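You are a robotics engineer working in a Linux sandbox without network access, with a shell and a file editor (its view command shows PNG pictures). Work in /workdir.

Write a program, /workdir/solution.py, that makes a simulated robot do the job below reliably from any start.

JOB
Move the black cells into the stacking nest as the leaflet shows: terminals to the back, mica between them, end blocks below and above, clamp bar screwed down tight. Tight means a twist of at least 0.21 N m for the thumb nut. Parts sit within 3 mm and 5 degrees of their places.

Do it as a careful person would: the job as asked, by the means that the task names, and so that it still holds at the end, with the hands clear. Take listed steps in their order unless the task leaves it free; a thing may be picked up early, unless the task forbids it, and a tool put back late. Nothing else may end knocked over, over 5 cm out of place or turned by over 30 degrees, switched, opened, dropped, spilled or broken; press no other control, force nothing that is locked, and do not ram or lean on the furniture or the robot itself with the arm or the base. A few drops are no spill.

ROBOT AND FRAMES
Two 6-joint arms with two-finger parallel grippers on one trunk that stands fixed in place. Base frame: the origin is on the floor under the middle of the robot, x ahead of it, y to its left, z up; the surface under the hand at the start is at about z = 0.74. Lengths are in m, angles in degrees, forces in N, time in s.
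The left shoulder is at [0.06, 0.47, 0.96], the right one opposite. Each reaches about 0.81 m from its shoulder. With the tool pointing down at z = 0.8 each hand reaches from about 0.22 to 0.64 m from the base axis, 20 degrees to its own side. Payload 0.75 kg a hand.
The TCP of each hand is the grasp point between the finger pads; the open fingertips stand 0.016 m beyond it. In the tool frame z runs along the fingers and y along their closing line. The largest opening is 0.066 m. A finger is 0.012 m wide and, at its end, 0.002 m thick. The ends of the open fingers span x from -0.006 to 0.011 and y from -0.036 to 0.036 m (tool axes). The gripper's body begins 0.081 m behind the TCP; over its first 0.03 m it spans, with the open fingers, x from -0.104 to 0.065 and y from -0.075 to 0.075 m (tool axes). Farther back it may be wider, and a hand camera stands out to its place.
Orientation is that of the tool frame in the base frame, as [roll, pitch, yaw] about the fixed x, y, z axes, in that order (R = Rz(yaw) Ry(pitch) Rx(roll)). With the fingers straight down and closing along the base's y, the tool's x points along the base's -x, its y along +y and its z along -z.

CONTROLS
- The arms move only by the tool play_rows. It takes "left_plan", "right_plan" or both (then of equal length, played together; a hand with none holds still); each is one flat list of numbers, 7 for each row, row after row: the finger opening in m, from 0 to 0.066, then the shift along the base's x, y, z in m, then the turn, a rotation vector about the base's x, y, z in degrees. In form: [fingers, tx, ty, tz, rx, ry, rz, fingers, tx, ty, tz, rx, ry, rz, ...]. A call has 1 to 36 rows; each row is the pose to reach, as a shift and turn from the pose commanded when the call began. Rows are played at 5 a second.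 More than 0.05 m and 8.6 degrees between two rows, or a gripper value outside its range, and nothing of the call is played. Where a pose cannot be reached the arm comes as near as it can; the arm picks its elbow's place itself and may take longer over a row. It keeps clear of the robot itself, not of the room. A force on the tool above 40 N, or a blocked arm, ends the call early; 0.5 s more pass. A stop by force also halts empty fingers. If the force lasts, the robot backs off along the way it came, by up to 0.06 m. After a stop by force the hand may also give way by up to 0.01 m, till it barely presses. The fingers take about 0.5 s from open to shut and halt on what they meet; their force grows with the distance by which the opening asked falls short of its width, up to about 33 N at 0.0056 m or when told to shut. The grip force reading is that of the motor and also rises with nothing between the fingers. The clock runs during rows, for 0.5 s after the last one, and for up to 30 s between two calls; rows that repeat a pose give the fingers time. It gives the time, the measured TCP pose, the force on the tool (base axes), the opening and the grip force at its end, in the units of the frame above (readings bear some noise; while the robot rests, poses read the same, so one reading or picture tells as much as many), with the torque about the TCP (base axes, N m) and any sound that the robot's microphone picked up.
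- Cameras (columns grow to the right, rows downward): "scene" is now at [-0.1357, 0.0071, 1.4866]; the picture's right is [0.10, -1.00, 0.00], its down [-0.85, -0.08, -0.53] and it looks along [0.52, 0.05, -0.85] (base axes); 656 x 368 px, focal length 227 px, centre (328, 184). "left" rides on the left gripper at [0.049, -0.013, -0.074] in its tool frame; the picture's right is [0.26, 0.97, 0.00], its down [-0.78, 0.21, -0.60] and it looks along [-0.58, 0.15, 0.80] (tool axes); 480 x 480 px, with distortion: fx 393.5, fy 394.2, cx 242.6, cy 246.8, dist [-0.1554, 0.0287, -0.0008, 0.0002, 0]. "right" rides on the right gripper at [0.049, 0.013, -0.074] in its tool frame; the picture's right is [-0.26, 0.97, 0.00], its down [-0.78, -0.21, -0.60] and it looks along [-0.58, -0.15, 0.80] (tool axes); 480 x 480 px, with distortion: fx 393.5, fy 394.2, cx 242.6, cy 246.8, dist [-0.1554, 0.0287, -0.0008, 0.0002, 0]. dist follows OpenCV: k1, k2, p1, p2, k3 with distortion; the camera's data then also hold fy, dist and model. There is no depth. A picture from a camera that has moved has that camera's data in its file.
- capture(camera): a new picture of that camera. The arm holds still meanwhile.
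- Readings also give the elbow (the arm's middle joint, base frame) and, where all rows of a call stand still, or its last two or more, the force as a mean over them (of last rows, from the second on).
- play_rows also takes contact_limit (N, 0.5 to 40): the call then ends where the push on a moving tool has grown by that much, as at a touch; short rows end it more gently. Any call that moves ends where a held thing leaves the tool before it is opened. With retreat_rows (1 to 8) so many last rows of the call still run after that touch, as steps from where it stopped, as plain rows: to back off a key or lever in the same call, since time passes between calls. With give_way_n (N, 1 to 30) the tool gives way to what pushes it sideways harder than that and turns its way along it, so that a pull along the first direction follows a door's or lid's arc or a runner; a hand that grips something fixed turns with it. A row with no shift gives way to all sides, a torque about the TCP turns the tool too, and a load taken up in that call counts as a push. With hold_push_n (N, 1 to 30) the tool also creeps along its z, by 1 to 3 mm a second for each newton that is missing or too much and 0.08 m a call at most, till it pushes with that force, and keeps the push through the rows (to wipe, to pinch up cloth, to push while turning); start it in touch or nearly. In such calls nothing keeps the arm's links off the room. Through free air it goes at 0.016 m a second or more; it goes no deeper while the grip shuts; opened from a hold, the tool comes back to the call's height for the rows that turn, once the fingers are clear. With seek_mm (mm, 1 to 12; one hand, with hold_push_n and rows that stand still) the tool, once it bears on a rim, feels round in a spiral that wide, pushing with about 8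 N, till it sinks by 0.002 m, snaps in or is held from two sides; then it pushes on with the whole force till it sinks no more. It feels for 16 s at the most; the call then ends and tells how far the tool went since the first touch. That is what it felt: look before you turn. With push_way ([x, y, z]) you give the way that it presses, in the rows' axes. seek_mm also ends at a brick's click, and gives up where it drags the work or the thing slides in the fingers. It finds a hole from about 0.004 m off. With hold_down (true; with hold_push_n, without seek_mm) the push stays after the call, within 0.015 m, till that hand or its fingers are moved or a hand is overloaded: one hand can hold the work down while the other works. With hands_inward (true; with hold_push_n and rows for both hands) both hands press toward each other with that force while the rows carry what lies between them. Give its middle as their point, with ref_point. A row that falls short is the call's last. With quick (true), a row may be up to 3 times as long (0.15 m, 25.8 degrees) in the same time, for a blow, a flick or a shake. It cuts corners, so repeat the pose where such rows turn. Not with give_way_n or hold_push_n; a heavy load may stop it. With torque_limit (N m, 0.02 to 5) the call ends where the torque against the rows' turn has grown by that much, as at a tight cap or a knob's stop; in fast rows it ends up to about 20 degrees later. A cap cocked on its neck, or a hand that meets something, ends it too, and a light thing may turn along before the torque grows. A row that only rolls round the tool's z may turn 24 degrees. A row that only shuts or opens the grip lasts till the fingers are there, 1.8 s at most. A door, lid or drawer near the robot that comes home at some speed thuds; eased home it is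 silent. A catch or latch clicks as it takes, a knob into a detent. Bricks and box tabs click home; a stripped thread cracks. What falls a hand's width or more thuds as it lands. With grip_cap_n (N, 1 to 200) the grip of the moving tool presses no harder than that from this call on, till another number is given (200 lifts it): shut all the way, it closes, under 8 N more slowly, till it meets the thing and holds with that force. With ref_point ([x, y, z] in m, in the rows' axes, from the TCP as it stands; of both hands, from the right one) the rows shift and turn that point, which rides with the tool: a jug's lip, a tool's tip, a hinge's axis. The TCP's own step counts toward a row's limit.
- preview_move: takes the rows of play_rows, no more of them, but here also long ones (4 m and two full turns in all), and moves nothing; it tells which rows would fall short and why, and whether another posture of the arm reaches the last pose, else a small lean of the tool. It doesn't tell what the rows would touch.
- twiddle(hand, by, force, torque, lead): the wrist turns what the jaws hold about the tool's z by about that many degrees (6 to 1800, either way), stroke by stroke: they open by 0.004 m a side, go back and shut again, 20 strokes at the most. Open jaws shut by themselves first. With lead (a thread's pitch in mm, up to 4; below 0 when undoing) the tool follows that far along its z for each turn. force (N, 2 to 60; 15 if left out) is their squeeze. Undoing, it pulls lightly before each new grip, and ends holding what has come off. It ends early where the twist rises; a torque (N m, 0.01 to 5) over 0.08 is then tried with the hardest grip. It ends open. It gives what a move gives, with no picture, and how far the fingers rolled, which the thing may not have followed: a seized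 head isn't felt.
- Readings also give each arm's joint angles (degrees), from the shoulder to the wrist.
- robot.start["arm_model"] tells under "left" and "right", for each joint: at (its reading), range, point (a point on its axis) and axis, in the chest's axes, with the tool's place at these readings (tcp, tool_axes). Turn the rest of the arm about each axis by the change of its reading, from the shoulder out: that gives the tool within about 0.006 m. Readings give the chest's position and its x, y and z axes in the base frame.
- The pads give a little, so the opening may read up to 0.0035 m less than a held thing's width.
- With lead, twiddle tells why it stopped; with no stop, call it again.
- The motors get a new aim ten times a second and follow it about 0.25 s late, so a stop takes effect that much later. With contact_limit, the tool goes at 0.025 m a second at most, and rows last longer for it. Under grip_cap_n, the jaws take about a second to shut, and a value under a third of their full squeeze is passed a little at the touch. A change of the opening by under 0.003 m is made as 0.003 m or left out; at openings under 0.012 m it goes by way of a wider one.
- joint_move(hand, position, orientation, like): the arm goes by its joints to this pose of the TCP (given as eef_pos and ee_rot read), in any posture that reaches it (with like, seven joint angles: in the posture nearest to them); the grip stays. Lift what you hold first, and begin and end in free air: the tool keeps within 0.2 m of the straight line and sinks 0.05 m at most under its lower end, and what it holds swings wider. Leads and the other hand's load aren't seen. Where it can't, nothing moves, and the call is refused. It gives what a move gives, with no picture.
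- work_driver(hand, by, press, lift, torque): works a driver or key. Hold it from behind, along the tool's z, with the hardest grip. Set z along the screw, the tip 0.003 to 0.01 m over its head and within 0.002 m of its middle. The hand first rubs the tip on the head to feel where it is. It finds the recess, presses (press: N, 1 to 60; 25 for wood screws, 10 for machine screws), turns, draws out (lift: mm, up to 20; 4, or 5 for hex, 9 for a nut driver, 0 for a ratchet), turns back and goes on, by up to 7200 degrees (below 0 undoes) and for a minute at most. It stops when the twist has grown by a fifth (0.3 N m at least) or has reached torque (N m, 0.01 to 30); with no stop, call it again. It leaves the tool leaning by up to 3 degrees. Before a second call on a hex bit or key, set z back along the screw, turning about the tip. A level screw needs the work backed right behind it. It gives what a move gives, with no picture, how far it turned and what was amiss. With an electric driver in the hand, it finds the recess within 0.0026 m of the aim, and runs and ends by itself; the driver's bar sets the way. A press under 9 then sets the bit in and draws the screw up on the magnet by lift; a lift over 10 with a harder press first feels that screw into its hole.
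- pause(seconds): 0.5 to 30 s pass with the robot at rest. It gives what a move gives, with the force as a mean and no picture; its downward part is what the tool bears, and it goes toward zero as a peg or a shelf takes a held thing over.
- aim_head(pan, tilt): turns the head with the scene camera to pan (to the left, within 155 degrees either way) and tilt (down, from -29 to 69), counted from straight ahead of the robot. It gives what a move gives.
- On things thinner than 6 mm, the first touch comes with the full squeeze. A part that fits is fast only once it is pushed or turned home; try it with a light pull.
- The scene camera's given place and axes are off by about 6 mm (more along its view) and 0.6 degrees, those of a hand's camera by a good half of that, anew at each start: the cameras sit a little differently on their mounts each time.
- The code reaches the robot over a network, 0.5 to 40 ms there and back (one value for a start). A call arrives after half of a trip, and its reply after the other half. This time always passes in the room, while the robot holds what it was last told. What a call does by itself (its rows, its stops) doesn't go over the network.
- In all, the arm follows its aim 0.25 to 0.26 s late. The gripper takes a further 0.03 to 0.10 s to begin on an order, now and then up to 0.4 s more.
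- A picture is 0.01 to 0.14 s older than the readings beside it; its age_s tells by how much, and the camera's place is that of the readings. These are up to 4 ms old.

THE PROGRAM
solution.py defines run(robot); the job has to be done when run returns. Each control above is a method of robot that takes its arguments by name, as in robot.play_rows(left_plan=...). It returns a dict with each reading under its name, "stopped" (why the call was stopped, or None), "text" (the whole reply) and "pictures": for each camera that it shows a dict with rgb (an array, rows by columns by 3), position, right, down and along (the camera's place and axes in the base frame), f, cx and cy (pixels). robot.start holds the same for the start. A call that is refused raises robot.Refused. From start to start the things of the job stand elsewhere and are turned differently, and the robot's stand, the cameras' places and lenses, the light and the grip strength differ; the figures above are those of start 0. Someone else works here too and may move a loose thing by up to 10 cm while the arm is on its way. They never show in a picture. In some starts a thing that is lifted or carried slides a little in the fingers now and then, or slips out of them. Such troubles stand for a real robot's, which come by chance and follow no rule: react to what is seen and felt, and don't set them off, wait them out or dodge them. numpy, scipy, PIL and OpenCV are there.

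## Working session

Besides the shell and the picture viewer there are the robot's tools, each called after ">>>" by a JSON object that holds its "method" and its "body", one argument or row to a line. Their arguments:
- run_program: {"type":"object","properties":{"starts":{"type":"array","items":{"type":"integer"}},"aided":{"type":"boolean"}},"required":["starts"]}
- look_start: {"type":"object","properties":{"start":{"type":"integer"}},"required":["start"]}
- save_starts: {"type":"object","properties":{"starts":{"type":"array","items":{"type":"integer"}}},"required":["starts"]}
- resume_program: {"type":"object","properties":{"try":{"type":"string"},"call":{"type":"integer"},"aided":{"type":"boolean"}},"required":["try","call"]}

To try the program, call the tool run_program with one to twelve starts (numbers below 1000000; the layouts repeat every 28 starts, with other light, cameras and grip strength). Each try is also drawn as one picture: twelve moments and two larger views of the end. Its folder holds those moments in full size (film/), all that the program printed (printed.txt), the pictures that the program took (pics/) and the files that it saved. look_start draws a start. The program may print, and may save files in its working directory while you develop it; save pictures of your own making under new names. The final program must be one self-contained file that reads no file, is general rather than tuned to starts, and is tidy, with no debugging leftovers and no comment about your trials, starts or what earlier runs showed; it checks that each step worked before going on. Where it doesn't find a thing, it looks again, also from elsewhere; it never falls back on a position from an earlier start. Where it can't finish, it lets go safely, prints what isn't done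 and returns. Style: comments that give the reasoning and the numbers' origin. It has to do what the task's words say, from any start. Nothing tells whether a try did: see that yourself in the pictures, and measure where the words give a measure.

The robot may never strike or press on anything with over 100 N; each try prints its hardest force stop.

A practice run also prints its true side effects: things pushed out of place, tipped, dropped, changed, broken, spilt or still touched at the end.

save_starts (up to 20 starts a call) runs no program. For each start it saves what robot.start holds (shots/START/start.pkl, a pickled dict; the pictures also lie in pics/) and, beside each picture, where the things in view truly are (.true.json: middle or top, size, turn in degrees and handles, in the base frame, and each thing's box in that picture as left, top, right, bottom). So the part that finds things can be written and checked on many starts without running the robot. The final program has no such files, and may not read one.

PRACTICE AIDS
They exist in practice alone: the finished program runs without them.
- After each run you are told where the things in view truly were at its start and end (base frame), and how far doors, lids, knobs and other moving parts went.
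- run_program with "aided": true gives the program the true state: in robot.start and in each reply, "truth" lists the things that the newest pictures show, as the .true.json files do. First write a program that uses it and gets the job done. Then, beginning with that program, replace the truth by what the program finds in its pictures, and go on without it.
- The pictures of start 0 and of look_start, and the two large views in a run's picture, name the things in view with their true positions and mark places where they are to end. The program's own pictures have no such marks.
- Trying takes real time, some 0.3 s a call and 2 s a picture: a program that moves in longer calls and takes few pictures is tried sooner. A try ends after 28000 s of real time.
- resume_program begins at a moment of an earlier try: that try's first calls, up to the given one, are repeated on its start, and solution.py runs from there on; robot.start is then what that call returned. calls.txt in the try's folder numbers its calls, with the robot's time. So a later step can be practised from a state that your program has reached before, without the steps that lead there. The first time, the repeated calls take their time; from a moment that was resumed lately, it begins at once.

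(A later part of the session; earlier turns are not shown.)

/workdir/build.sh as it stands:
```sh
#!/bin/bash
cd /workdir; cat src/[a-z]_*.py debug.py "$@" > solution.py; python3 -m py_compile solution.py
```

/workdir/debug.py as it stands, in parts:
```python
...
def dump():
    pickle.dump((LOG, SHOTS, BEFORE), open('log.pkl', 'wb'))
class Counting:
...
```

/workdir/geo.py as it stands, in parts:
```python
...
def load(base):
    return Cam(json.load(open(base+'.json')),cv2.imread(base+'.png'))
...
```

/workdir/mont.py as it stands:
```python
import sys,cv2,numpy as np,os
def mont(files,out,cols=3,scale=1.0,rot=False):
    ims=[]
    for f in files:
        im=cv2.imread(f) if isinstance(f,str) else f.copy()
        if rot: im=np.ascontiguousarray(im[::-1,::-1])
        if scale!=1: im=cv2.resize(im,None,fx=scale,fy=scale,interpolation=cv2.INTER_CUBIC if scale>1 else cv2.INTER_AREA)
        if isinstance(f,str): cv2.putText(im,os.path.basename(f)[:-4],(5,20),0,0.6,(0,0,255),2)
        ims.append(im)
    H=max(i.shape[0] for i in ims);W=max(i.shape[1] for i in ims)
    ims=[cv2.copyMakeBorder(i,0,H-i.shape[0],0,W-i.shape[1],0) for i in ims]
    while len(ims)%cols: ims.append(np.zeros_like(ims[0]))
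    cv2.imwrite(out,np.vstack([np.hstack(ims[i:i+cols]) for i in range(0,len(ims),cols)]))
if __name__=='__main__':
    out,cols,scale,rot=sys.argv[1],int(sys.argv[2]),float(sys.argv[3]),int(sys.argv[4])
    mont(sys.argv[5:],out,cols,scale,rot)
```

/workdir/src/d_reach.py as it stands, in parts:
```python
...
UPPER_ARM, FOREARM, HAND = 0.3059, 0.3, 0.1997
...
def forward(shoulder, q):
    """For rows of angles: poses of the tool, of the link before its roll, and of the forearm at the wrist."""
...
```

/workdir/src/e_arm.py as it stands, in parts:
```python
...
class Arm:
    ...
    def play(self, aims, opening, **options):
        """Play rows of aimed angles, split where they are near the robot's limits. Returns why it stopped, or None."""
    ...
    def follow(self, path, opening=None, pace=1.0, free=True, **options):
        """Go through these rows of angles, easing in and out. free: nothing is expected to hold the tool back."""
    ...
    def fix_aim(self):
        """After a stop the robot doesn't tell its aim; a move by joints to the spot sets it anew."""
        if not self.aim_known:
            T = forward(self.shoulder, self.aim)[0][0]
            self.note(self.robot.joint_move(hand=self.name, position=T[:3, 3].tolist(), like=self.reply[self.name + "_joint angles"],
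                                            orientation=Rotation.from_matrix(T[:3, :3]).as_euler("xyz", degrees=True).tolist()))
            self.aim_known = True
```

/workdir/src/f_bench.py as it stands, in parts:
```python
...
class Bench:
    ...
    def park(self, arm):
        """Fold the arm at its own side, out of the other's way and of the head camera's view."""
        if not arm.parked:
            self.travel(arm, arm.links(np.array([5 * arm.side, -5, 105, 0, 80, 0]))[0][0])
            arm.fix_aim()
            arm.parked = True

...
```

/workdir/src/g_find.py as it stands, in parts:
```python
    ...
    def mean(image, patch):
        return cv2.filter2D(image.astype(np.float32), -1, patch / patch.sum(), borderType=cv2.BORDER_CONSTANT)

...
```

```bash
cd /workdir; cat > ex11.py <<'EOF'
def run(robot):
    robot = Counting(robot); B = Bench(robot); arm = B.arms[1]
    B.park(B.arms[0])
    arm.follow(np.array([[50, 55, 45, 15, 60, -40.]])); arm.fix_aim()
    R = []
    def go(d, rows=2):
        arm.play(np.array([arm.aim + d] * rows), 0.05)
        R.append((arm.aim.copy(), arm.q.copy(), np.array(arm.reply['right_joint angles']), arm.read.copy(), arm.reply['right_eef_pos'], arm.reply['right_ee_rot'], arm.reply['right_contact_force']))
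    for _ in range(4): go(0)
    for j in (0, 1, 2, 4):
        for s in (1, -1):
            for _ in range(8): go(np.eye(6)[j] * s * (0.4 if j in (1, 2) else 0.2))
            go(0); go(0, 10)
    for s in (1, -1):
        for _ in range(8): go(np.array([0, 1.5, 1.5, -1, -3, 1.]) * s, 3)
        go(0); go(0, 10)
    pickle.dump(R, open('R.pkl', 'wb'))
    print(R[-1][2:3], R[-1][4:])
EOF
./build.sh ex11.py
```

```text
(no output)
```

>>> {"method": "run_program", "body": {
  "starts": [0],
  "aided": true
}}

```text
start 0: the program ran to its end; ended at 126 s after 108 calls; force stops 2, the hardest at 40 N; side effects: none; picture: runs/018_start0/film.png
truly, at the start (base frame, m): end block middle [0.334, -0.156, 0.756], turned -92.0 degrees; black cell middle [0.385, 0.257, 0.763], turned -90.0 degrees; mica strip middle [0.333, -0.331, 0.751], turned -85.0 degrees; black cell middle [0.471, 0.257, 0.763], turned 90.0 degrees; mica strip middle [0.425, -0.16, 0.751], turned -91.0 degrees; black cell middle [0.565, 0.257, 0.763], turned -90.0 degrees; mica strip middle [0.425, -0.335, 0.751], turned -90.0 degrees; black cell middle [0.385, 0.43, 0.763], turned -90.0 degrees; mica strip middle [0.5, -0.162, 0.751], turned -91.0 degrees; black cell middle [0.475, 0.43, 0.763], turned -90.0 degrees; mica strip middle [0.509, -0.343, 0.751], turned -88.0 degrees; black cell middle [0.561, 0.43, 0.763], turned 90.0 degrees; end block middle [0.604, -0.168, 0.756], turned -92.0 degrees; clamp bar middle [0.373, 0.05, 0.746], turned -90.0 degrees; thumb nut middle [0.305, 0.25, 0.749], turned -75.0 degrees; thumb nut middle [0.318, 0.052, 0.749], turned -41.0 degrees
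truly, at the end (base frame, m): end block middle [0.334, -0.156, 0.756], turned -92.0 degrees; black cell middle [0.385, 0.257, 0.763], turned -90.0 degrees; mica strip middle [0.333, -0.331, 0.751], turned -85.0 degrees; black cell middle [0.471, 0.257, 0.763], turned 90.0 degrees; mica strip middle [0.425, -0.16, 0.751], turned -91.0 degrees; black cell middle [0.565, 0.257, 0.763], turned -90.0 degrees; mica strip middle [0.425, -0.335, 0.751], turned -90.0 degrees; black cell middle [0.385, 0.43, 0.763], turned -90.0 degrees; mica strip middle [0.5, -0.162, 0.751], turned -91.0 degrees; black cell middle [0.475, 0.43, 0.763], turned -90.0 degrees; mica strip middle [0.509, -0.343, 0.751], turned -88.0 degrees; black cell middle [0.561, 0.43, 0.763], turned 90.0 degrees; end block middle [0.604, -0.168, 0.756], turned -92.0 degrees; clamp bar middle [0.373, 0.05, 0.746], turned -90.0 degrees; thumb nut middle [0.305, 0.25, 0.749], turned -75.0 degrees; thumb nut middle [0.318, 0.052, 0.749], turned -41.0 degrees
(array([ 50.4,  45.5,   0. ,  41.2,  15.4,  66.6, -37.6]),) ([0.434, 0.0574, 0.9732], [-176.3, 30.5, -93.8], [1.1, 0.9, -1.7])
```

```bash
cd /workdir; cat > an7.py <<'EOF'
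from dev import *
np.set_printoptions(precision=2)
R=pickle.load(open('runs/018_start0/R.pkl','rb'))
a0=R[0][0]
for i,(aim,q,ja,T,p,r,F) in enumerate(R):
    ja=ja[[0,1,3,4,5,6]]
    if i<64 or i>=84: print(i,(aim-a0).round(1)[[0,1,2,4]],'q-a0',(q-a0),'ja-a0',(ja-a0).round(1),r)
EOF
python3 an7.py | tr -s ' '
```

```text
0 [0. 0. 0. 0.] q-a0 [-0.09 0.61 0.7 -0.26 -0.01 -0.02] ja-a0 [ -0.1 -10.6 11.9 -0.3 0.1 0. ] [-178.7, 24.8, -94.9]
1 [0. 0. 0. 0.] q-a0 [-0.08 0.63 0.66 -0.27 0.01 -0.01] ja-a0 [ -0.1 -10.6 11.9 -0.3 0.1 0. ] [-178.7, 24.8, -94.9]
2 [0. 0. 0. 0.] q-a0 [-0.09 0.64 0.62 -0.27 0.04 -0.01] ja-a0 [ -0.1 -10.6 11.8 -0.3 0.1 0. ] [-178.7, 24.8, -94.9]
3 [0. 0. 0. 0.] q-a0 [-0.08 0.66 0.58 -0.27 0.05 0.01] ja-a0 [ -0.1 -10.6 11.8 -0.3 0.1 0. ] [-178.7, 24.8, -94.9]
4 [0.2 0. 0. 0. ] q-a0 [ 0.18 0.63 0.65 -0.28 0.02 0.24] ja-a0 [ 0.2 -10.6 11.8 -0.4 0.1 0.3] [-178.8, 24.8, -94.9]
5 [0.4 0. 0. 0. ] q-a0 [ 0.39 0.58 0.74 -0.29 -0.03 0.06] ja-a0 [ 0.4 -10.6 11.8 -0.4 0.1 0.1] [-178.7, 24.8, -94.5]
6 [0.6 0. 0. 0. ] q-a0 [ 0.61 0.68 0.54 -0.31 0.06 0.12] ja-a0 [ 0.6 -10.6 11.8 -0.4 0.1 0.1] [-178.7, 24.8, -94.3]
7 [0.8 0. 0. 0. ] q-a0 [ 0.86 0.64 0.62 -0.33 -0.12 0.34] ja-a0 [ 0.9 -10.5 11.7 -0.4 0. 0.4] [-178.7, 24.9, -94.3]
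8 [1. 0. 0. 0.] q-a0 [ 0.87 0.63 0.62 -0.18 0.26 0.18] ja-a0 [ 0.9 -10.6 11.7 -0.2 0.4 0.1] [-179.0, 24.7, -94.2]
9 [1.2 0. 0. 0. ] q-a0 [ 1.11 0.65 0.52 -0.2 0.32 0.25] ja-a0 [ 1. -10.5 11.7 -0.2 0.4 0.1] [-179.0, 24.7, -94.0]
10 [1.4 0. 0. 0. ] q-a0 [ 1.33 0.67 0.49 -0.18 0.36 0.17] ja-a0 [ 1.4 -10.5 11.6 -0.2 0.4 0.1] [-179.0, 24.7, -93.7]
11 [1.6 0. 0. 0. ] q-a0 [ 1.56 0.71 0.35 -0.2 0.44 0.23] ja-a0 [ 1.5 -10.5 11.6 -0.2 0.4 0.2] [-179.0, 24.7, -93.5]
12 [1.6 0. 0. 0. ] q-a0 [ 1.57 0.73 0.31 -0.21 0.46 0.25] ja-a0 [ 1.5 -10.5 11.6 -0.2 0.4 0.2] [-179.0, 24.7, -93.5]
13 [1.6 0. 0. 0. ] q-a0 [ 1.57 0.78 0.26 -0.21 0.46 0.24] ja-a0 [ 1.5 -10.5 11.5 -0.2 0.4 0.2] [-179.0, 24.7, -93.5]
14 [1.4 0. 0. 0. ] q-a0 [ 1.56 0.76 0.3 -0.2 0.44 0.23] ja-a0 [ 1.5 -10.5 11.5 -0.2 0.4 0.1] [-179.0, 24.7, -93.5]
15 [1.2 0. 0. 0. ] q-a0 [ 1.34 0.85 0.17 -0.16 0.51 0.11] ja-a0 [ 1.4 -10.4 11.5 -0.2 0.4 0.1] [-179.0, 24.7, -93.6]
16 [1. 0. 0. 0.] q-a0 [ 1.13 0.8 0.37 -0.15 0.23 0.06] ja-a0 [ 1.1 -10.4 11.5 -0.2 0.4 0.1] [-178.9, 24.8, -93.8]
17 [0.8 0. 0. 0. ] q-a0 [ 0.92 0.72 0.51 -0.15 0.15 -0.14] ja-a0 [ 0.9 -10.4 11.6 -0.2 0.3 -0.1] [-178.8, 24.8, -93.8]
18 [0.6 0. 0. 0. ] q-a0 [ 0.73 0.79 0.37 -0.16 0.22 -0.11] ja-a0 [ 0.8 -10.4 11.6 -0.2 0.3 -0.1] [-178.8, 24.8, -94.0]
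19 [0.4 0. 0. 0. ] q-a0 [ 0.61 0.76 0.47 -0.18 0.14 -0.05] ja-a0 [ 0.5 -10.4 11.6 -0.2 0.3 -0.1] [-178.8, 24.8, -94.2]
20 [0.2 0. 0. 0. ] q-a0 [ 0.4 0.77 0.49 -0.13 0.14 -0.18] ja-a0 [ 0.4 -10.4 11.6 -0.2 0.3 -0.1] [-178.8, 24.8, -94.3]
21 [0. 0. 0. 0.] q-a0 [ 0.18 0.77 0.52 -0.16 0.08 -0.1 ] ja-a0 [ 0.1 -10.4 11.6 -0.2 0.2 -0.1] [-178.8, 24.8, -94.6]
22 [0. 0. 0. 0.] q-a0 [ 0.18 0.77 0.53 -0.16 0.07 -0.1 ] ja-a0 [ 0.1 -10.4 11.6 -0.2 0.2 -0.1] [-178.8, 24.8, -94.6]
23 [0. 0. 0. 0.] q-a0 [ 0.16 0.78 0.56 -0.15 0.04 -0.13] ja-a0 [ 0.1 -10.4 11.6 -0.2 0.2 -0.1] [-178.8, 24.8, -94.6]
24 [0. 0.4 0. 0. ] q-a0 [ 0.13 0.78 0.69 -0.09 -0.32 -0.12] ja-a0 [ 0.1 -10.4 11.7 -0.2 -0.1 -0.1] [-178.7, 25.0, -94.7]
25 [0. 0.8 0. 0. ] q-a0 [ 0.06 1.16 0.68 0.04 -0.22 -0.16] ja-a0 [ 0. -10. 11.8 0. 0. -0.2] [-179.1, 24.7, -94.9]
26 [0. 1.2 0. 0. ] q-a0 [ 0.03 1.39 0.5 0.14 -0.21 -0.43] ja-a0 [ 0. -9.9 11.8 0.1 -0.2 -0.4] [-179.1, 24.7, -94.7]
27 [0. 1.6 0. 0. ] q-a0 [ 0.03 2.22 0.6 -0.02 -0.01 0.06] ja-a0 [ 0. -9. 11.8 -0.1 0.1 0.1] [-179.9, 23.7, -95.4]
28 [0. 2. 0. 0.] q-a0 [ 0.02 2.52 0.51 -0.07 0.13 0.13] ja-a0 [ 0. -8.7 11.8 -0.1 0.1 0.1] [179.9, 23.4, -95.5]
29 [0. 2.4 0. 0. ] q-a0 [ 0.04 2.92 0.45 -0.03 0.05 0.14] ja-a0 [ 0. -8.4 11.7 -0.1 0.1 0.1] [179.7, 23.2, -95.6]
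30 [0. 2.8 0. 0. ] q-a0 [ 0.07 3.24 0.6 -0.05 -0.08 0.16] ja-a0 [ 0. -8. 11.7 -0.1 0. 0.1] [179.5, 22.9, -95.7]
31 [0. 3.2 0. 0. ] q-a0 [ 0.04 3.41 0.66 -0.08 -0.22 0.1 ] ja-a0 [ 0. -7.8 11.7 -0.1 -0.1 0.1] [179.5, 22.8, -95.7]
32 [0. 3.2 0. 0. ] q-a0 [ 0.03 3.41 0.72 -0.07 -0.28 0.07] ja-a0 [ 0. -7.7 11.8 -0.1 -0.1 0.1] [179.5, 22.8, -95.7]
33 [0. 3.2 0. 0. ] q-a0 [ 0.03 3.55 0.58 -0.05 -0.13 0.07] ja-a0 [ 0. -7.7 11.8 -0.1 -0.1 0.1] [179.4, 22.7, -95.7]
34 [0. 2.8 0. 0. ] q-a0 [ 0.02 3.58 0.53 -0.04 0.03 0.05] ja-a0 [ 0. -7.7 11.8 -0.1 0. 0.1] [179.3, 22.6, -95.7]
35 [0. 2.4 0. 0. ] q-a0 [ 0.06 3.49 0.48 -0.09 0.14 -0.03] ja-a0 [ 0. -7.7 11.6 -0.1 0.2 -0.1] [179.4, 22.6, -95.5]
36 [0. 2. 0. 0.] q-a0 [ 0.05 3.44 0.55 -0.07 0.26 -0.06] ja-a0 [ 0. -7.7 11.6 -0.1 0.4 -0.1] [179.3, 22.5, -95.5]
37 [0. 1.6 0. 0. ] q-a0 [-0.03 3.48 0.44 0.17 0.12 -0.24] ja-a0 [ 0. -7.7 11.6 0. 0.2 -0.2] [179.3, 22.8, -95.5]
38 [0. 1.2 0. 0. ] q-a0 [ 0.01 3.43 0.44 0.03 0.34 -0.2 ] ja-a0 [ 0. -7.8 11.6 0. 0.5 -0.2] [179.3, 22.6, -95.4]
39 [0. 0.8 0. 0. ] q-a0 [ 0.01 2.75 0.78 0.01 -0.35 -0.04] ja-a0 [-0.1 -8.4 11.8 0. -0.2 0. ] [179.9, 23.4, -95.5]
40 [0. 0.4 0. 0. ] q-a0 [-0.02 2.65 0.57 -0.03 -0.05 0.03] ja-a0 [-0.1 -8.6 11.8 -0.1 -0.1 0. ] [179.9, 23.4, -95.5]
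41 [0. 0. 0. 0.] q-a0 [ 0.01 2.11 0.44 -0.11 -0.18 -0.03] ja-a0 [-0.1 -9.1 11.7 -0.1 -0.1 -0.1] [-179.5, 24.0, -95.2]
42 [0. 0. 0. 0.] q-a0 [ 0. 2.07 0.45 -0.11 -0.15 -0.03] ja-a0 [-0.1 -9.2 11.7 -0.1 -0.1 -0.1] [-179.5, 24.0, -95.2]
43 [0. 0. 0. 0.] q-a0 [-0.03 1.95 0.54 -0.03 -0.19 -0.08] ja-a0 [-0.1 -9.2 11.7 -0.1 -0.1 -0.1] [-179.5, 24.1, -95.2]
44 [0. 0. 0.4 0. ] q-a0 [-0.03 2.08 0.7 -0.03 0.04 -0.15] ja-a0 [-0.1 -9.2 12.1 -0.1 -0.1 -0.2] [-179.8, 23.7, -95.2]
45 [0. 0. 0.8 0. ] q-a0 [-0.03 1.93 1.42 -0.02 -0.19 -0.2 ] ja-a0 [-0.1 -9.3 12.6 -0.1 -0.1 -0.2] [-180.0, 23.4, -95.3]
46 [0. 0. 1.2 0. ] q-a0 [-0.02 1.91 1.66 0.02 -0.26 -0.27] ja-a0 [-0.1 -9.3 12.8 -0.1 -0.1 -0.2] [179.9, 23.3, -95.3]
47 [0. 0. 1.6 0. ] q-a0 [-0.09 1.87 2.04 0.19 -0.11 -0.39] ja-a0 [-0.1 -9.3 13.2 0.1 0. -0.3] [179.5, 23.0, -95.4]
48 [0. 0. 2. 0.] q-a0 [-0.07 1.89 2.28 -0.19 0.12 -0.33] ja-a0 [-0.1 -9.3 13.5 -0.2 0.1 -0.3] [179.5, 22.4, -95.3]
49 [0. 0. 2.4 0. ] q-a0 [-0.07 1.85 2.35 -0.18 0.09 0.11] ja-a0 [-0.1 -9.3 13.5 -0.3 0.2 0.1] [179.3, 22.4, -95.8]
50 [0. 0. 2.8 0. ] q-a0 [-0.07 1.88 2.54 -0.18 0.37 0.07] ja-a0 [-0.1 -9.4 13.8 -0.3 0.4 0.1] [179.0, 22.0, -95.8]
51 [0. 0. 3.2 0. ] q-a0 [-0.06 1.87 3.44 -0.2 0.18 0.09] ja-a0 [-0.1 -9.4 14.6 -0.3 0.3 0.1] [178.6, 21.4, -96.0]
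52 [0. 0. 3.2 0. ] q-a0 [-0.06 1.86 3.42 -0.21 0.21 0.1 ] ja-a0 [-0.1 -9.4 14.6 -0.3 0.3 0.1] [178.6, 21.4, -96.0]
53 [0. 0. 3.2 0. ] q-a0 [-0.05 1.8 3.39 -0.22 0.29 0.14] ja-a0 [-0.1 -9.4 14.6 -0.3 0.3 0.1] [178.6, 21.4, -96.0]
54 [0. 0. 2.8 0. ] q-a0 [-0.06 1.69 3.57 -0.02 -0.02 0.1 ] ja-a0 [-0.1 -9.5 14.6 -0.1 0.1 0.1] [178.6, 21.7, -96.1]
55 [0. 0. 2.4 0. ] q-a0 [-0.03 1.74 3.28 -0.12 0.16 0.14] ja-a0 [-0.1 -9.5 14.5 -0.1 0.2 0.1] [178.7, 21.7, -96.0]
56 [0. 0. 2. 0.] q-a0 [-0.05 1.69 2.53 -0.11 0.25 0.19] ja-a0 [-0.1 -9.5 13.7 -0.1 0.3 0.1] [179.1, 22.3, -95.9]
57 [0. 0. 1.6 0. ] q-a0 [-0.06 1.63 2.59 -0.05 0.03 0.15] ja-a0 [-0.1 -9.5 13.7 -0.1 0.1 0.1] [179.2, 22.5, -95.9]
58 [0. 0. 1.2 0. ] q-a0 [-0.09 1.59 1.72 -0.01 0.25 0.12] ja-a0 [-0.1 -9.6 12.8 -0.1 0.3 0.2] [179.6, 23.1, -95.7]
59 [0. 0. 0.8 0. ] q-a0 [-0.02 1.67 1.43 -0.19 0.1 0.32] ja-a0 [-0.1 -9.6 12.7 -0.1 0.1 0.2] [179.9, 23.3, -95.7]
60 [0. 0. 0.4 0. ] q-a0 [-0.05 1.57 1.39 -0.1 0.04 0.18] ja-a0 [-0.1 -9.6 12.5 -0.1 0.1 0.2] [180.0, 23.5, -95.6]
61 [0. 0. 0. 0.] q-a0 [-0.06 1.58 0.72 -0.13 0.21 0.26] ja-a0 [-0.1 -9.6 12. -0.1 0.2 0.2] [-179.7, 23.9, -95.5]
62 [0. 0. 0. 0.] q-a0 [-0.09 1.56 0.72 -0.02 0.19 0.08] ja-a0 [-0.1 -9.7 11.9 -0.1 0.2 0.2] [-179.7, 24.0, -95.4]
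63 [0. 0. 0. 0.] q-a0 [-0.07 1.48 0.73 -0.05 0.11 0.13] ja-a0 [-0.1 -9.7 11.8 -0.2 0.2 0.2] [-179.6, 24.1, -95.4]
84 [ 0. 1.5 1.5 -3. ] q-a0 [ 0.02 1.79 1.7 -1.16 -2.83 0.99] ja-a0 [ 0. -9.4 12.9 -1.2 -2.8 1. ] [-177.9, 24.7, -95.9]
85 [ 0. 3. 3. -6.] q-a0 [ 0.03 3.62 2.85 -1.63 -5.54 1.74] ja-a0 [ 0. -7.6 14. -1.7 -5.5 1.7] [-177.9, 24.1, -97.1]
86 [ 0. 4.5 4.5 -9. ] q-a0 [ 0.07 5.33 3.76 -3.09 -8.21 2.98] ja-a0 [ 0. -5.9 14.9 -3.1 -8.1 3. ] [-177.0, 23.3, -98.0]
87 [ 0. 6. 6. -12.] q-a0 [ 0.22 5.67 5.26 -4.06 -11.42 4.32] ja-a0 [ 0.2 -5.5 16.4 -4.1 -11.3 4.3] [-175.8, 23.9, -98.9]
88 [ 0. 7.5 7.5 -15. ] q-a0 [ 0.37 5.49 5.76 -4.69 -13.17 5.09] ja-a0 [ 0.4 -5.8 17. -4.7 -13.2 5.1] [-174.7, 24.8, -99.1]
89 [ 0. 9. 9. -18.] q-a0 [ 0.5 4.99 7.14 -5.03 -15.98 5.39] ja-a0 [ 0.5 -6.3 18.4 -5.1 -15.9 5.4] [-173.3, 26.2, -99.0]
90 [ 0. 10.5 10.5 -21. ] q-a0 [ 0.82 4.41 8.56 -6.57 -18.86 6.78] ja-a0 [ 0.9 -6.8 19.7 -6.7 -18.8 6.8] [-171.3, 27.3, -98.9]
91 [ 0. 12. 12. -24.] q-a0 [ 1.02 3.78 10.67 -6.83 -23.31 6. ] ja-a0 [ 1. -7.4 21.8 -6.9 -23.2 6. ] [-168.7, 29.4, -97.3]
92 [ 0. 12. 12. -24.] q-a0 [ 1.02 3.78 10.67 -6.83 -23.31 6. ] ja-a0 [ 1. -7.5 21.9 -6.9 -23.2 6. ] [-168.7, 29.4, -97.3]
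93 [ 0. 12. 12. -24.] q-a0 [ 1.03 3.75 10.76 -6.88 -23.4 5.96] ja-a0 [ 1. -7.5 21.9 -6.9 -23.3 6. ] [-168.6, 29.4, -97.2]
94 [ 0. 10.5 10.5 -21. ] q-a0 [ 0.61 3.75 9.44 -5.89 -19.16 6.28] ja-a0 [ 0.6 -7.5 20.6 -6. -19.1 6.4] [-171.6, 27.6, -99.1]
95 [ 0. 9. 9. -18.] q-a0 [ 0.58 3.74 6.14 -5.57 -15.36 6.38] ja-a0 [ 0.6 -7.5 17.3 -5.6 -15.3 6.4] [-172.4, 27.5, -99.1]
96 [ 0. 7.5 7.5 -15. ] q-a0 [ 0.6 3.62 3.54 -4.69 -11.86 5.58] ja-a0 [ 0.5 -7.6 14.7 -4.7 -11.8 5.5] [-173.4, 27.3, -98.5]
97 [ 0. 6. 6. -12.] q-a0 [ 0.58 3.46 -0.25 -3.44 -7.9 4.79] ja-a0 [ 0.5 -7.7 10.9 -3.5 -7.8 4.7] [-174.3, 28.0, -97.8]
98 [ 0. 4.5 4.5 -9. ] q-a0 [ 0.54 3.3 -3.74 -2.68 -4.03 4.18] ja-a0 [ 0.5 -8. 7.6 -2.7 -4.1 4.2] [-174.9, 28.3, -96.9]
99 [ 0. 3. 3. -6.] q-a0 [ 0.52 2.97 -7.43 -1.82 -0.18 3.74] ja-a0 [ 0.5 -8.2 3.7 -1.8 -0.1 3.7] [-175.4, 29.0, -96.0]
100 [ 0. 1.5 1.5 -3. ] q-a0 [ 0.5 2.64 -10.64 -0.63 3.41 3.17] ja-a0 [ 0.5 -8.5 0.4 -0.7 3.6 3.2] [-176.2, 29.7, -95.1]
101 [0. 0. 0. 0.] q-a0 [ 0.5 2.53 -14.06 0.08 6.77 2.7 ] ja-a0 [ 0.4 -8.7 -2.9 0.1 6.8 2.7] [-176.4, 30.3, -93.9]
102 [0. 0. 0. 0.] q-a0 [ 0.47 2.5 -14.1 0.16 6.77 2.66] ja-a0 [ 0.4 -8.7 -2.9 0.1 6.8 2.7] [-176.4, 30.4, -93.9]
103 [0. 0. 0. 0.] q-a0 [ 0.48 2.4 -14.14 0.16 6.79 2.62] ja-a0 [ 0.5 -8.8 -3. 0.1 6.9 2.7] [-176.3, 30.5, -93.8]
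```

```bash
cd /workdir; cat > an8.py <<'EOF'
from dev import *
np.set_printoptions(precision=2)
MASS={'cell':0.23,'block':0.25,'bar':0.15,'mica':0.05,'nut':0.02,None:0}
D={}
for run in ['017_start0','017_start3','017_start13']:
  L=pickle.load(open(f'runs/{run}/log.pkl','rb'))[0]
  for name in('left','right'):
    A=[l for l in L if l['arm']==name]; sh=np.array([0,0,0.])
    for i,l in enumerate(A):
        if l['stopped'] or l['force'][2]>7: continue
        T,_,W=forward(sh,l['q']); r=np.hypot(*T[0,:2,3]); e=UPPER_ARM*np.sin(np.radians(l['q'][1])); w=np.hypot(*W[0,:2,3])
        big=abs(l['goal']-l['start']).max()>12
        for j in range(6):
            d=l['q'][j]-l['start'][j]
            if l['way'][j]>=0 and abs(d)>0.4 and (d>0)==l['way'][j]:
                D.setdefault((j,l['way'][j]),[]).append((run+name,big,l['q'][j]-l['aim'][j],l['q'][j]-l['goal'][j],r,e,w,MASS[l['held']],l['q'][j]))
for k,v in sorted(D.items()):
    g=np.array([x[0] for x in v]); X=np.array([x[1:] for x in v],float); big=X[:,0]>0
    out=f'j{k[0]} way{k[1]} '
    for nm,m in(('small',~big),('big',big)):
        y=X[m,1]; F=np.c_[np.ones(m.sum()),X[m,3:6],X[m,6]*X[m,3]]
        c=np.linalg.lstsq(F,y,rcond=None)[0]; res=y-F@c
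        means=[res[g[m]==u].mean() for u in np.unique(g[m])]
        mad=lambda a:1.48*np.median(abs(a-np.median(a)))
        out+=f'| {nm} n{m.sum()} lag {np.median(y):+.2f}±{mad(y):.2f} now±{mad(X[m,2]):.2f} regr±{mad(res):.2f} c={c} grp±{np.std(means):.2f} '
    print(out)
EOF
python3 an8.py
```

```text
j0 way0 | small n84 lag +0.13±0.22 now±0.16 regr±0.22 c=[ 0.83  0.11  2.99 -2.74 -0.27] grp±0.26 | big n411 lag +0.19±0.23 now±0.18 regr±0.20 c=[ 0.15 -1.37 -0.36  1.66 -0.89] grp±0.10 
j0 way1 | small n56 lag -0.16±0.19 now±0.17 regr±0.21 c=[-1.15  1.91 13.17 -6.55  1.  ] grp±0.20 | big n290 lag -0.08±0.20 now±0.19 regr±0.20 c=[-0.07 -0.39 -0.44  0.54  0.96] grp±0.15 
j1 way0 | small n316 lag +2.13±0.71 now±0.51 regr±0.53 c=[-0.63 -1.47 -7.84 10.26  3.16] grp±0.64 | big n272 lag +1.44±0.64 now±0.52 regr±0.36 c=[ 0.62 -4.84  1.26  7.09  4.94] grp±0.22 
j1 way1 | small n441 lag +0.36±0.53 now±0.31 regr±0.65 c=[-0.37 -3.4  -9.49  9.38  1.02] grp±0.45 | big n353 lag +0.54±0.38 now±0.38 regr±0.38 c=[-0.98 -0.6  -5.03  5.79  0.2 ] grp±0.16 
j2 way0 | small n429 lag +0.70±0.63 now±0.49 regr±0.65 c=[ 1.27  2.01 -2.22 -2.2   0.27] grp±0.42 | big n323 lag +0.76±0.47 now±0.61 regr±0.44 c=[ 1.87  0.15  0.37 -2.57 -0.98] grp±0.14 
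j2 way1 | small n426 lag +0.08±0.47 now±0.43 regr±0.49 c=[ 0.4   0.62  1.97 -2.24  0.04] grp±0.10 | big n303 lag +0.05±0.28 now±0.37 regr±0.26 c=[-0.57  1.5  -1.71  0.56  0.04] grp±0.09 
j3 way0 | small n348 lag -0.03±0.43 now±0.29 regr±0.37 c=[ 0.01 -2.4   3.88  0.72  1.37] grp±0.30 | big n237 lag +0.09±0.25 now±0.18 regr±0.24 c=[ 0.82 -0.64  2.5  -1.97  6.35] grp±0.10 
j3 way1 | small n333 lag -0.24±0.40 now±0.35 regr±0.38 c=[-0.26 -1.59 -2.22  3.02  0.48] grp±0.22 | big n272 lag -0.21±0.20 now±0.16 regr±0.22 c=[-0.25 -1.07 -0.43  1.41 -1.03] grp±0.15 
j4 way0 | small n455 lag +0.19±0.39 now±0.35 regr±0.42 c=[-0.47 -1.88  5.57  0.85 -0.37] grp±0.23 | big n300 lag +0.11±0.29 now±0.37 regr±0.28 c=[-0.33  2.43 -1.04 -0.99 -1.34] grp±0.07 
j4 way1 | small n419 lag -0.06±0.38 now±0.32 regr±0.37 c=[-0.61 -0.21 -0.18  1.39  0.2 ] grp±0.31 | big n335 lag -0.18±0.24 now±0.32 regr±0.24 c=[-0.52  0.45 -1.17  0.74 -1.52] grp±0.03 
j5 way0 | small n365 lag +0.15±0.42 now±0.37 regr±0.42 c=[ 0.78  0.12 -2.34 -0.38  1.56] grp±0.15 | big n341 lag +0.27±0.33 now±0.24 regr±0.32 c=[ 0.52 -0.97  1.28 -0.05  0.28] grp±0.13 
j5 way1 | small n409 lag -0.02±0.46 now±0.42 regr±0.54 c=[-0.39  2.19 12.65 -8.51  3.65] grp±0.28 | big n314 lag -0.09±0.30 now±0.28 regr±0.32 c=[-0.1   0.61 -1.33 -0.03 -5.51] grp±0.15 
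```

```bash
cd /workdir; sed -n '859,866p;1312,1320p;1003,1029p' runs/017_start3/printed.txt | cut -c1-190; echo; sed -n '700,730p' runs/017_start0/printed.txt | cut -c1-190; sed -n '82,89p' runs/017_start26/printed.txt | cut -c1-190
```

```text
CHECKPOINT 2 call 701 t=1082.5,1096.2 cpu=182
  look192 c703 right fix 126/192 d=[-0.8  0.1 -0.6 -0.4  0.2  0.1] | 108/108 d=[0.4 1.3 0.6 0.  0.5 0. ]
    take mica right lean42.0 tilt0.0 yaw0.0 x0.0 al-60.0 d-4.0 off [ 1.3  0.3 29.8  0.2  0.3  0.6]
  look193 c705 right fix 111/173 d=[ 0.   0.1  0.1 -0.  -0.   0. ] | 110/111 d=[-0.   0.2  0.1  0.   0.  -0. ]
    take mica right lean42.0 tilt0.0 yaw0.0 x0.0 al-60.0 d-4.0 off [ 0.4  1.5 19.5  0.   0.2  0.2]
    at grip [ 1.4  1.1  0.8  0.2 -0.3  0.1] touch False F[-1.9, -2.5, 2.7] T[-0.09, 0.07, 0.0] 
    opening 0.0515 11.7
Trouble: stopped while lifting the mica: stopped in row 6 (right hand): the held thing left the tool; the commanded pose is now the measured one
    opening 0.0511 14.5
  look222 c810 right fix 321/387 d=[ 0.1 -0.4  0.1 -0.1  0.   0. ] | 129/132 d=[ 0.2 -0.6  0.3 -0.6 -0.2 -0.6]
    held lean29.7 tilt0.2 yaw179.2 x-0.0 al42.0 d-3.8 at [67.6, -212.4, 41.0, -0.3, 0.4, 3.1] 0.0511
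    to seat [1.8] [0.0, 0.0, 79.3, -0.0, -16.0, -0.0]
  look223 c812 right fix 179/190 d=[-0.2  0.4 -1.1 -0.   0.2  0.2] | 53/59 d=[-0.   0.   0.1 -0.  -0.1 -0. ]
    held lean29.6 tilt0.2 yaw179.2 x0.0 al41.9 d-3.7 at [-6.3, 1.9, 176.4, -0.1, -15.6, 0.6] 0.0511
  look224 c816 right fix 186/193 d=[-0.1  0.3 -0.3 -0.  -0.1  0.1] | 84/112 d=[-0.1 -0.  -0.   0.   0.  -0. ]
    held lean29.7 tilt0.2 yaw179.2 x0.0 al41.8 d-3.8 at [-2.7, -0.5, 160.2, -0.5, -15.7, 0.0] 0.0511
  look225 c820 right fix 178/184 d=[-0.3  0.2  0.   0.   0.   0. ] | 65/68 d=[-0.7 -2.1 -0.3 -1.7 -2.6 -1.3]
    held lean35.1 tilt0.6 yaw177.9 x-0.6 al41.2 d-6.3 at [-1.4, 1.0, 168.0, -5.7, -15.3, 0.9] 0.0511
    to seat [inf] [0.0, 0.0, 66.5, 0.0, 0.0, 0.0]
    lay mica [-60.0, -195.0, 11.5, 0.0, 0.0, 180.0] [4.8]
  look226 c823 right fix 127/145 d=[ 1.6  4.9  4.7  0.6 -0.5  0.2] | 98/99 d=[ 0.4 -0.5  0.7 -0.5  2.6 -0.5]
    held lean29.7 tilt0.1 yaw179.3 x-0.0 al41.5 d-3.7 at [-54.1, -186.7, 49.2, 4.1, 0.6, 179.1] 0.0511
  look227 c825 right fix 139/181 d=[-1.  -1.3 -1.9 -0.4  0.  -0.1] | 133/133 d=[-0.3  0.   0.2  0.3  0.1 -0.1]
    held lean29.7 tilt-0.2 yaw179.3 x-0.0 al41.1 d-3.6 at [-60.5, -198.3, 20.4, 0.1, -0.3, 179.8] 0.0511
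  look228 c827 right fix 151/183 d=[-0.1 -0.4 -0.6 -0.1 -0.   0. ] | 131/132 d=[ 0.1  0.  -0.  -0.  -0.   0. ]
    held lean29.7 tilt-0.2 yaw179.3 x-0.0 al41.2 d-3.6 at [-59.4, -196.9, 21.1, -0.1, -0.0, 179.8] 0.0511
    laid [-59.0, -194.6, 13.1, -0.1, -0.0, 180.0] F[-1.4, -1.9, 4.3] T[-0.11, 0.18, -0.05] 
  look229 c831 right fix 169/211 d=[-0.4 -0.7 -0.4 -0.2  0.  -0. ] | 136/136 d=[-0.2 -1.   1.4  0.2  0.1  0. ]
    rests [-59.3, -195.5, 12.9, -0.2, -0.1, 180.0] 0.96
  look230 c834 right fix 162/293 d=[-0.  -0.1 -0.1 -0.   0.1  0.1] | 108/108 d=[-0.1  0.3  1.5  0.1  0.1  0.1]
    take mica right lean45.0 tilt0.0 yaw180.0 x0.0 al60.0 d-2.8 off [ 0.6  0.6 29.7  0.7  0.5  0.2]
  look231 c838 right fix 221/281 d=[ 0.   0.7  0.   0.1 -0.   0. ] | 108/108 d=[-0.1  0.2  0.4  0.2  0.1  0. ]
    take mica right lean45.0 tilt0.0 yaw180.0 x0.0 al60.0 d-2.9 off [ 0.9  0.6 20.3  0.   0.2  0.1]
    at grip [ 0.2  0.3  5.2 -0.3 -0.2  0. ] touch True F[-6.4, -4.2, 12.5] T[-0.06, 0.04, 0.13] 
Trouble: the fingers didn't get down beside the mica
CHECKPOINT 7 call 1123 t=1642.6,1733.6 cpu=283
  look305 c1126 left fix 188/201 d=[-0.1  0.1 -0.6 -0.1 -0.1 -0.2] | 319/371 d=[ 0.2 -0.8 -0.7  0.1 -3.8  0.1]
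    take cell left lean-15.0 tilt0.0 yaw180.0 x-0.0 al0.0 d-4.0 off [ 0.3  2.6 31.5  1.4  5.2  0.5]
  look306 c1129 left fix 163/167 d=[ 0.1 -0.  -0.3 -0.  -0.   0.1] | 333/380 d=[ 0.1  0.  -0.2  0.1 -0.1  0.1]
    take cell left lean-15.0 tilt0.0 yaw180.0 x-0.0 al-0.0 d-4.0 off [ 1.3  0.8 19.1  0.1  0.1  0.3]
    at grip [-1.1 -1.1 -1.  -0.2 -0.2 -0.2] touch False F[0.4, 0.2, 1.6] T[0.06, 0.13, -0.06] 
    opening 0.0518 30.2
Trouble: stopped while lifting the cell: stopped in row 6 (left hand): the held thing left the tool; the commanded pose is now the measured one
      candidate cell [ 83. 210.] 5 0.39

    to seat [1.6] [0.0, 0.0, 61.3, 0.0, -12.0, 0.0]
  look115 c393 right fix 115/118 d=[-1.3  0.4 -1.8 -0.2  0.3  0.3] | 52/54 d=[ 0.4 -0.4  1.8 -0.4 -1.7 -0. ]
    held lean38.8 tilt0.1 yaw178.5 x-0.1 al58.6 d-4.1 at [0.2, -1.0, 161.2, 1.1, -11.6, 0.3] 0.0515
  look116 c397 right fix 108/113 d=[-0.4  0.9 -0.8  0.1 -0.1  0.1] | 52/55 d=[ 0.4  0.2  0.2  0.3 -0.4 -0.1]
    held lean38.4 tilt-0.2 yaw178.6 x-0.1 al58.7 d-4.0 at [0.2, 1.2, 162.4, 0.5, -12.5, -0.4] 0.0515
      lower [ 1.   1.   1.1  0.1 -0.3 -0.2] F[1.9, 2.6, 1.5] T[-0.08, 0.11, 0.12] 
  look117 c399 right fix 92/102 d=[ 0.4  0.1 -0.2 -0.  -0.  -0. ] | 71/73 d=[-0.5  0.8 -1.8  0.5  1.8  0.4]
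    held lean40.2 tilt-0.4 yaw179.2 x0.1 al59.5 d-3.9 at [-0.4, 1.0, 146.7, -1.6, -12.6, -0.9] 0.0515
      lower [ 2.4  1.2 72.2 -0.3 -1.2 -0.8] F[-2.6, -3.5, 3.3] T[0.02, -0.14, -0.15] stopped in row 6 (right hand): the force on the tool passed its limit at 40 N (the readings are from afte
    caught [-0.5  1.   2.8 -1.6 -0.6 -1.2]
  look118 c405 right fix 85/99 d=[-0.4  0.2 -0.3 -0.   0.   0.1] | 46/46 d=[-0.2 -1.5 -1.3 -0.1 -1.9 -0.6]
    held lean38.3 tilt-0.7 yaw178.7 x-1.0 al60.1 d-6.9 at [-0.9, 0.1, 167.8, 2.0, -12.3, 0.7] 0.0511
    to seat [2.] [0.0, 0.0, 64.2, 0.0, -12.0, 0.0]
  look119 c409 right fix 62/76 d=[-0.1  0.2 -0.  -0.  -0.   0.1] | 55/60 d=[ 0.5 -0.2 -1.5  0.4  1.3 -0.8]
    held lean39.6 tilt-1.5 yaw178.3 x-0.8 al61.6 d-6.4 at [-1.8, -3.1, 158.1, -2.1, -12.3, 0.8] 0.0511
  look120 c413 right fix 98/107 d=[-0.2  0.7  0.2  0.1 -0.1  0.1] | 52/53 d=[-0.1  0.2  0.9  0.1 -1.1  0.4]
    held lean38.5 tilt-1.3 yaw178.6 x-0.9 al60.8 d-6.8 at [-0.4, 1.7, 158.3, 1.5, -12.0, -0.6] 0.0511
      lower [0.4 0.1 6.6 0.7 0.  0. ] F[-0.7, 0.5, 1.6] T[-0.02, 0.03, 0.01] 
      lower [0.5 0.  6.5 0.6 0.  0. ] F[-2.5, -2.8, 1.2] T[-0.04, 0.01, -0.04] 
      lower [0.6 0.3 5.1 0.5 0.1 0.1] F[2.8, 2.8, 1.8] T[-0.06, 0.08, 0.05] 
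      lower [ 1.1  0.3  1.4  0.5 -0.  -0. ] F[2.2, 2.2, 2.0] T[-0.03, 0.07, 0.04] 
  look121 c418 right fix 98/100 d=[ 0.2  0.3 -0.3  0.  -0.1 -0. ] | 60/73 d=[ 0.8  0.2 -0.1  0.3 -0.4 -0. ]
    held lean38.1 tilt-1.6 yaw178.7 x-0.9 al61.4 d-6.9 at [0.6, 0.4, 144.8, 0.9, -12.6, -0.4] 0.0511
      lower [-0.3 -1.2 51.7  0.3 -0.   0.4] F[0.5, 0.7, -2.2] T[0.01, -0.08, -0.03] stopped in row 7 (right hand): the force on the tool passed its limit at 43 N (the readings are from after
    caught [ 0.6  0.4  0.9  0.9 -0.6 -0.2]
  look122 c422 right fix 303/363 d=[-0.7 -3.   0.9 -0.3  0.1 -0.2] | 0/7 d=[ 0.  0.  0.  0. -0.  0.]
    held lean38.1 tilt-1.6 yaw178.7 x-0.9 al61.4 d-6.9 at [0.8, 1.6, 178.8, 1.3, -12.2, -1.2] 0.0
Trouble: the mica has slipped out
      candidate cell [-100.  381.] 0 0.71
        fit 67 79 [-101.6, 378.2, 23.2, -0.0, 0.4, -0.2]
      candidate cell [-97. 207.] 0 0.69
CHECKPOINT 0 call 18 t=48.6,51.4 cpu=16
  look6 c21 left fix 0/0 d=[-0.3 -1.6  0.1 -0.3 -0.  -0.1] | 62/81 d=[ 0.7  4.   0.1 -0.1  0.6  0.5]
    take nut left lean36.0 tilt0.0 yaw84.0 x0.0 al0.0 d-2.0 off [ 0.2  6.  33.7  0.3  1.4  1.4]
  look7 c25 left fix 0/0 d=[ 0.  -0.   0.1  0.  -0.  -0. ] | 68/82 d=[ 0.1  0.1 -0.1 -0.1  0.1 -0. ]
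    take nut left lean36.0 tilt0.0 yaw84.0 x-0.0 al-0.0 d-2.0 off [ 0.5  0.6 19.2  0.1  0.2  0. ]
    at grip [ 1.2  1.6  0.  -0.3  0.1  0.5] touch False F[-2.5, 2.5, 1.8] T[0.01, 0.11, 0.02] 
    opening 0.029 28.8
Trouble: stopped while lifting the nut: stopped in row 5 (left hand): the force on the tool passed its limit at 40 N (the readings are from after the stop); the commanded pose is now the mea
```

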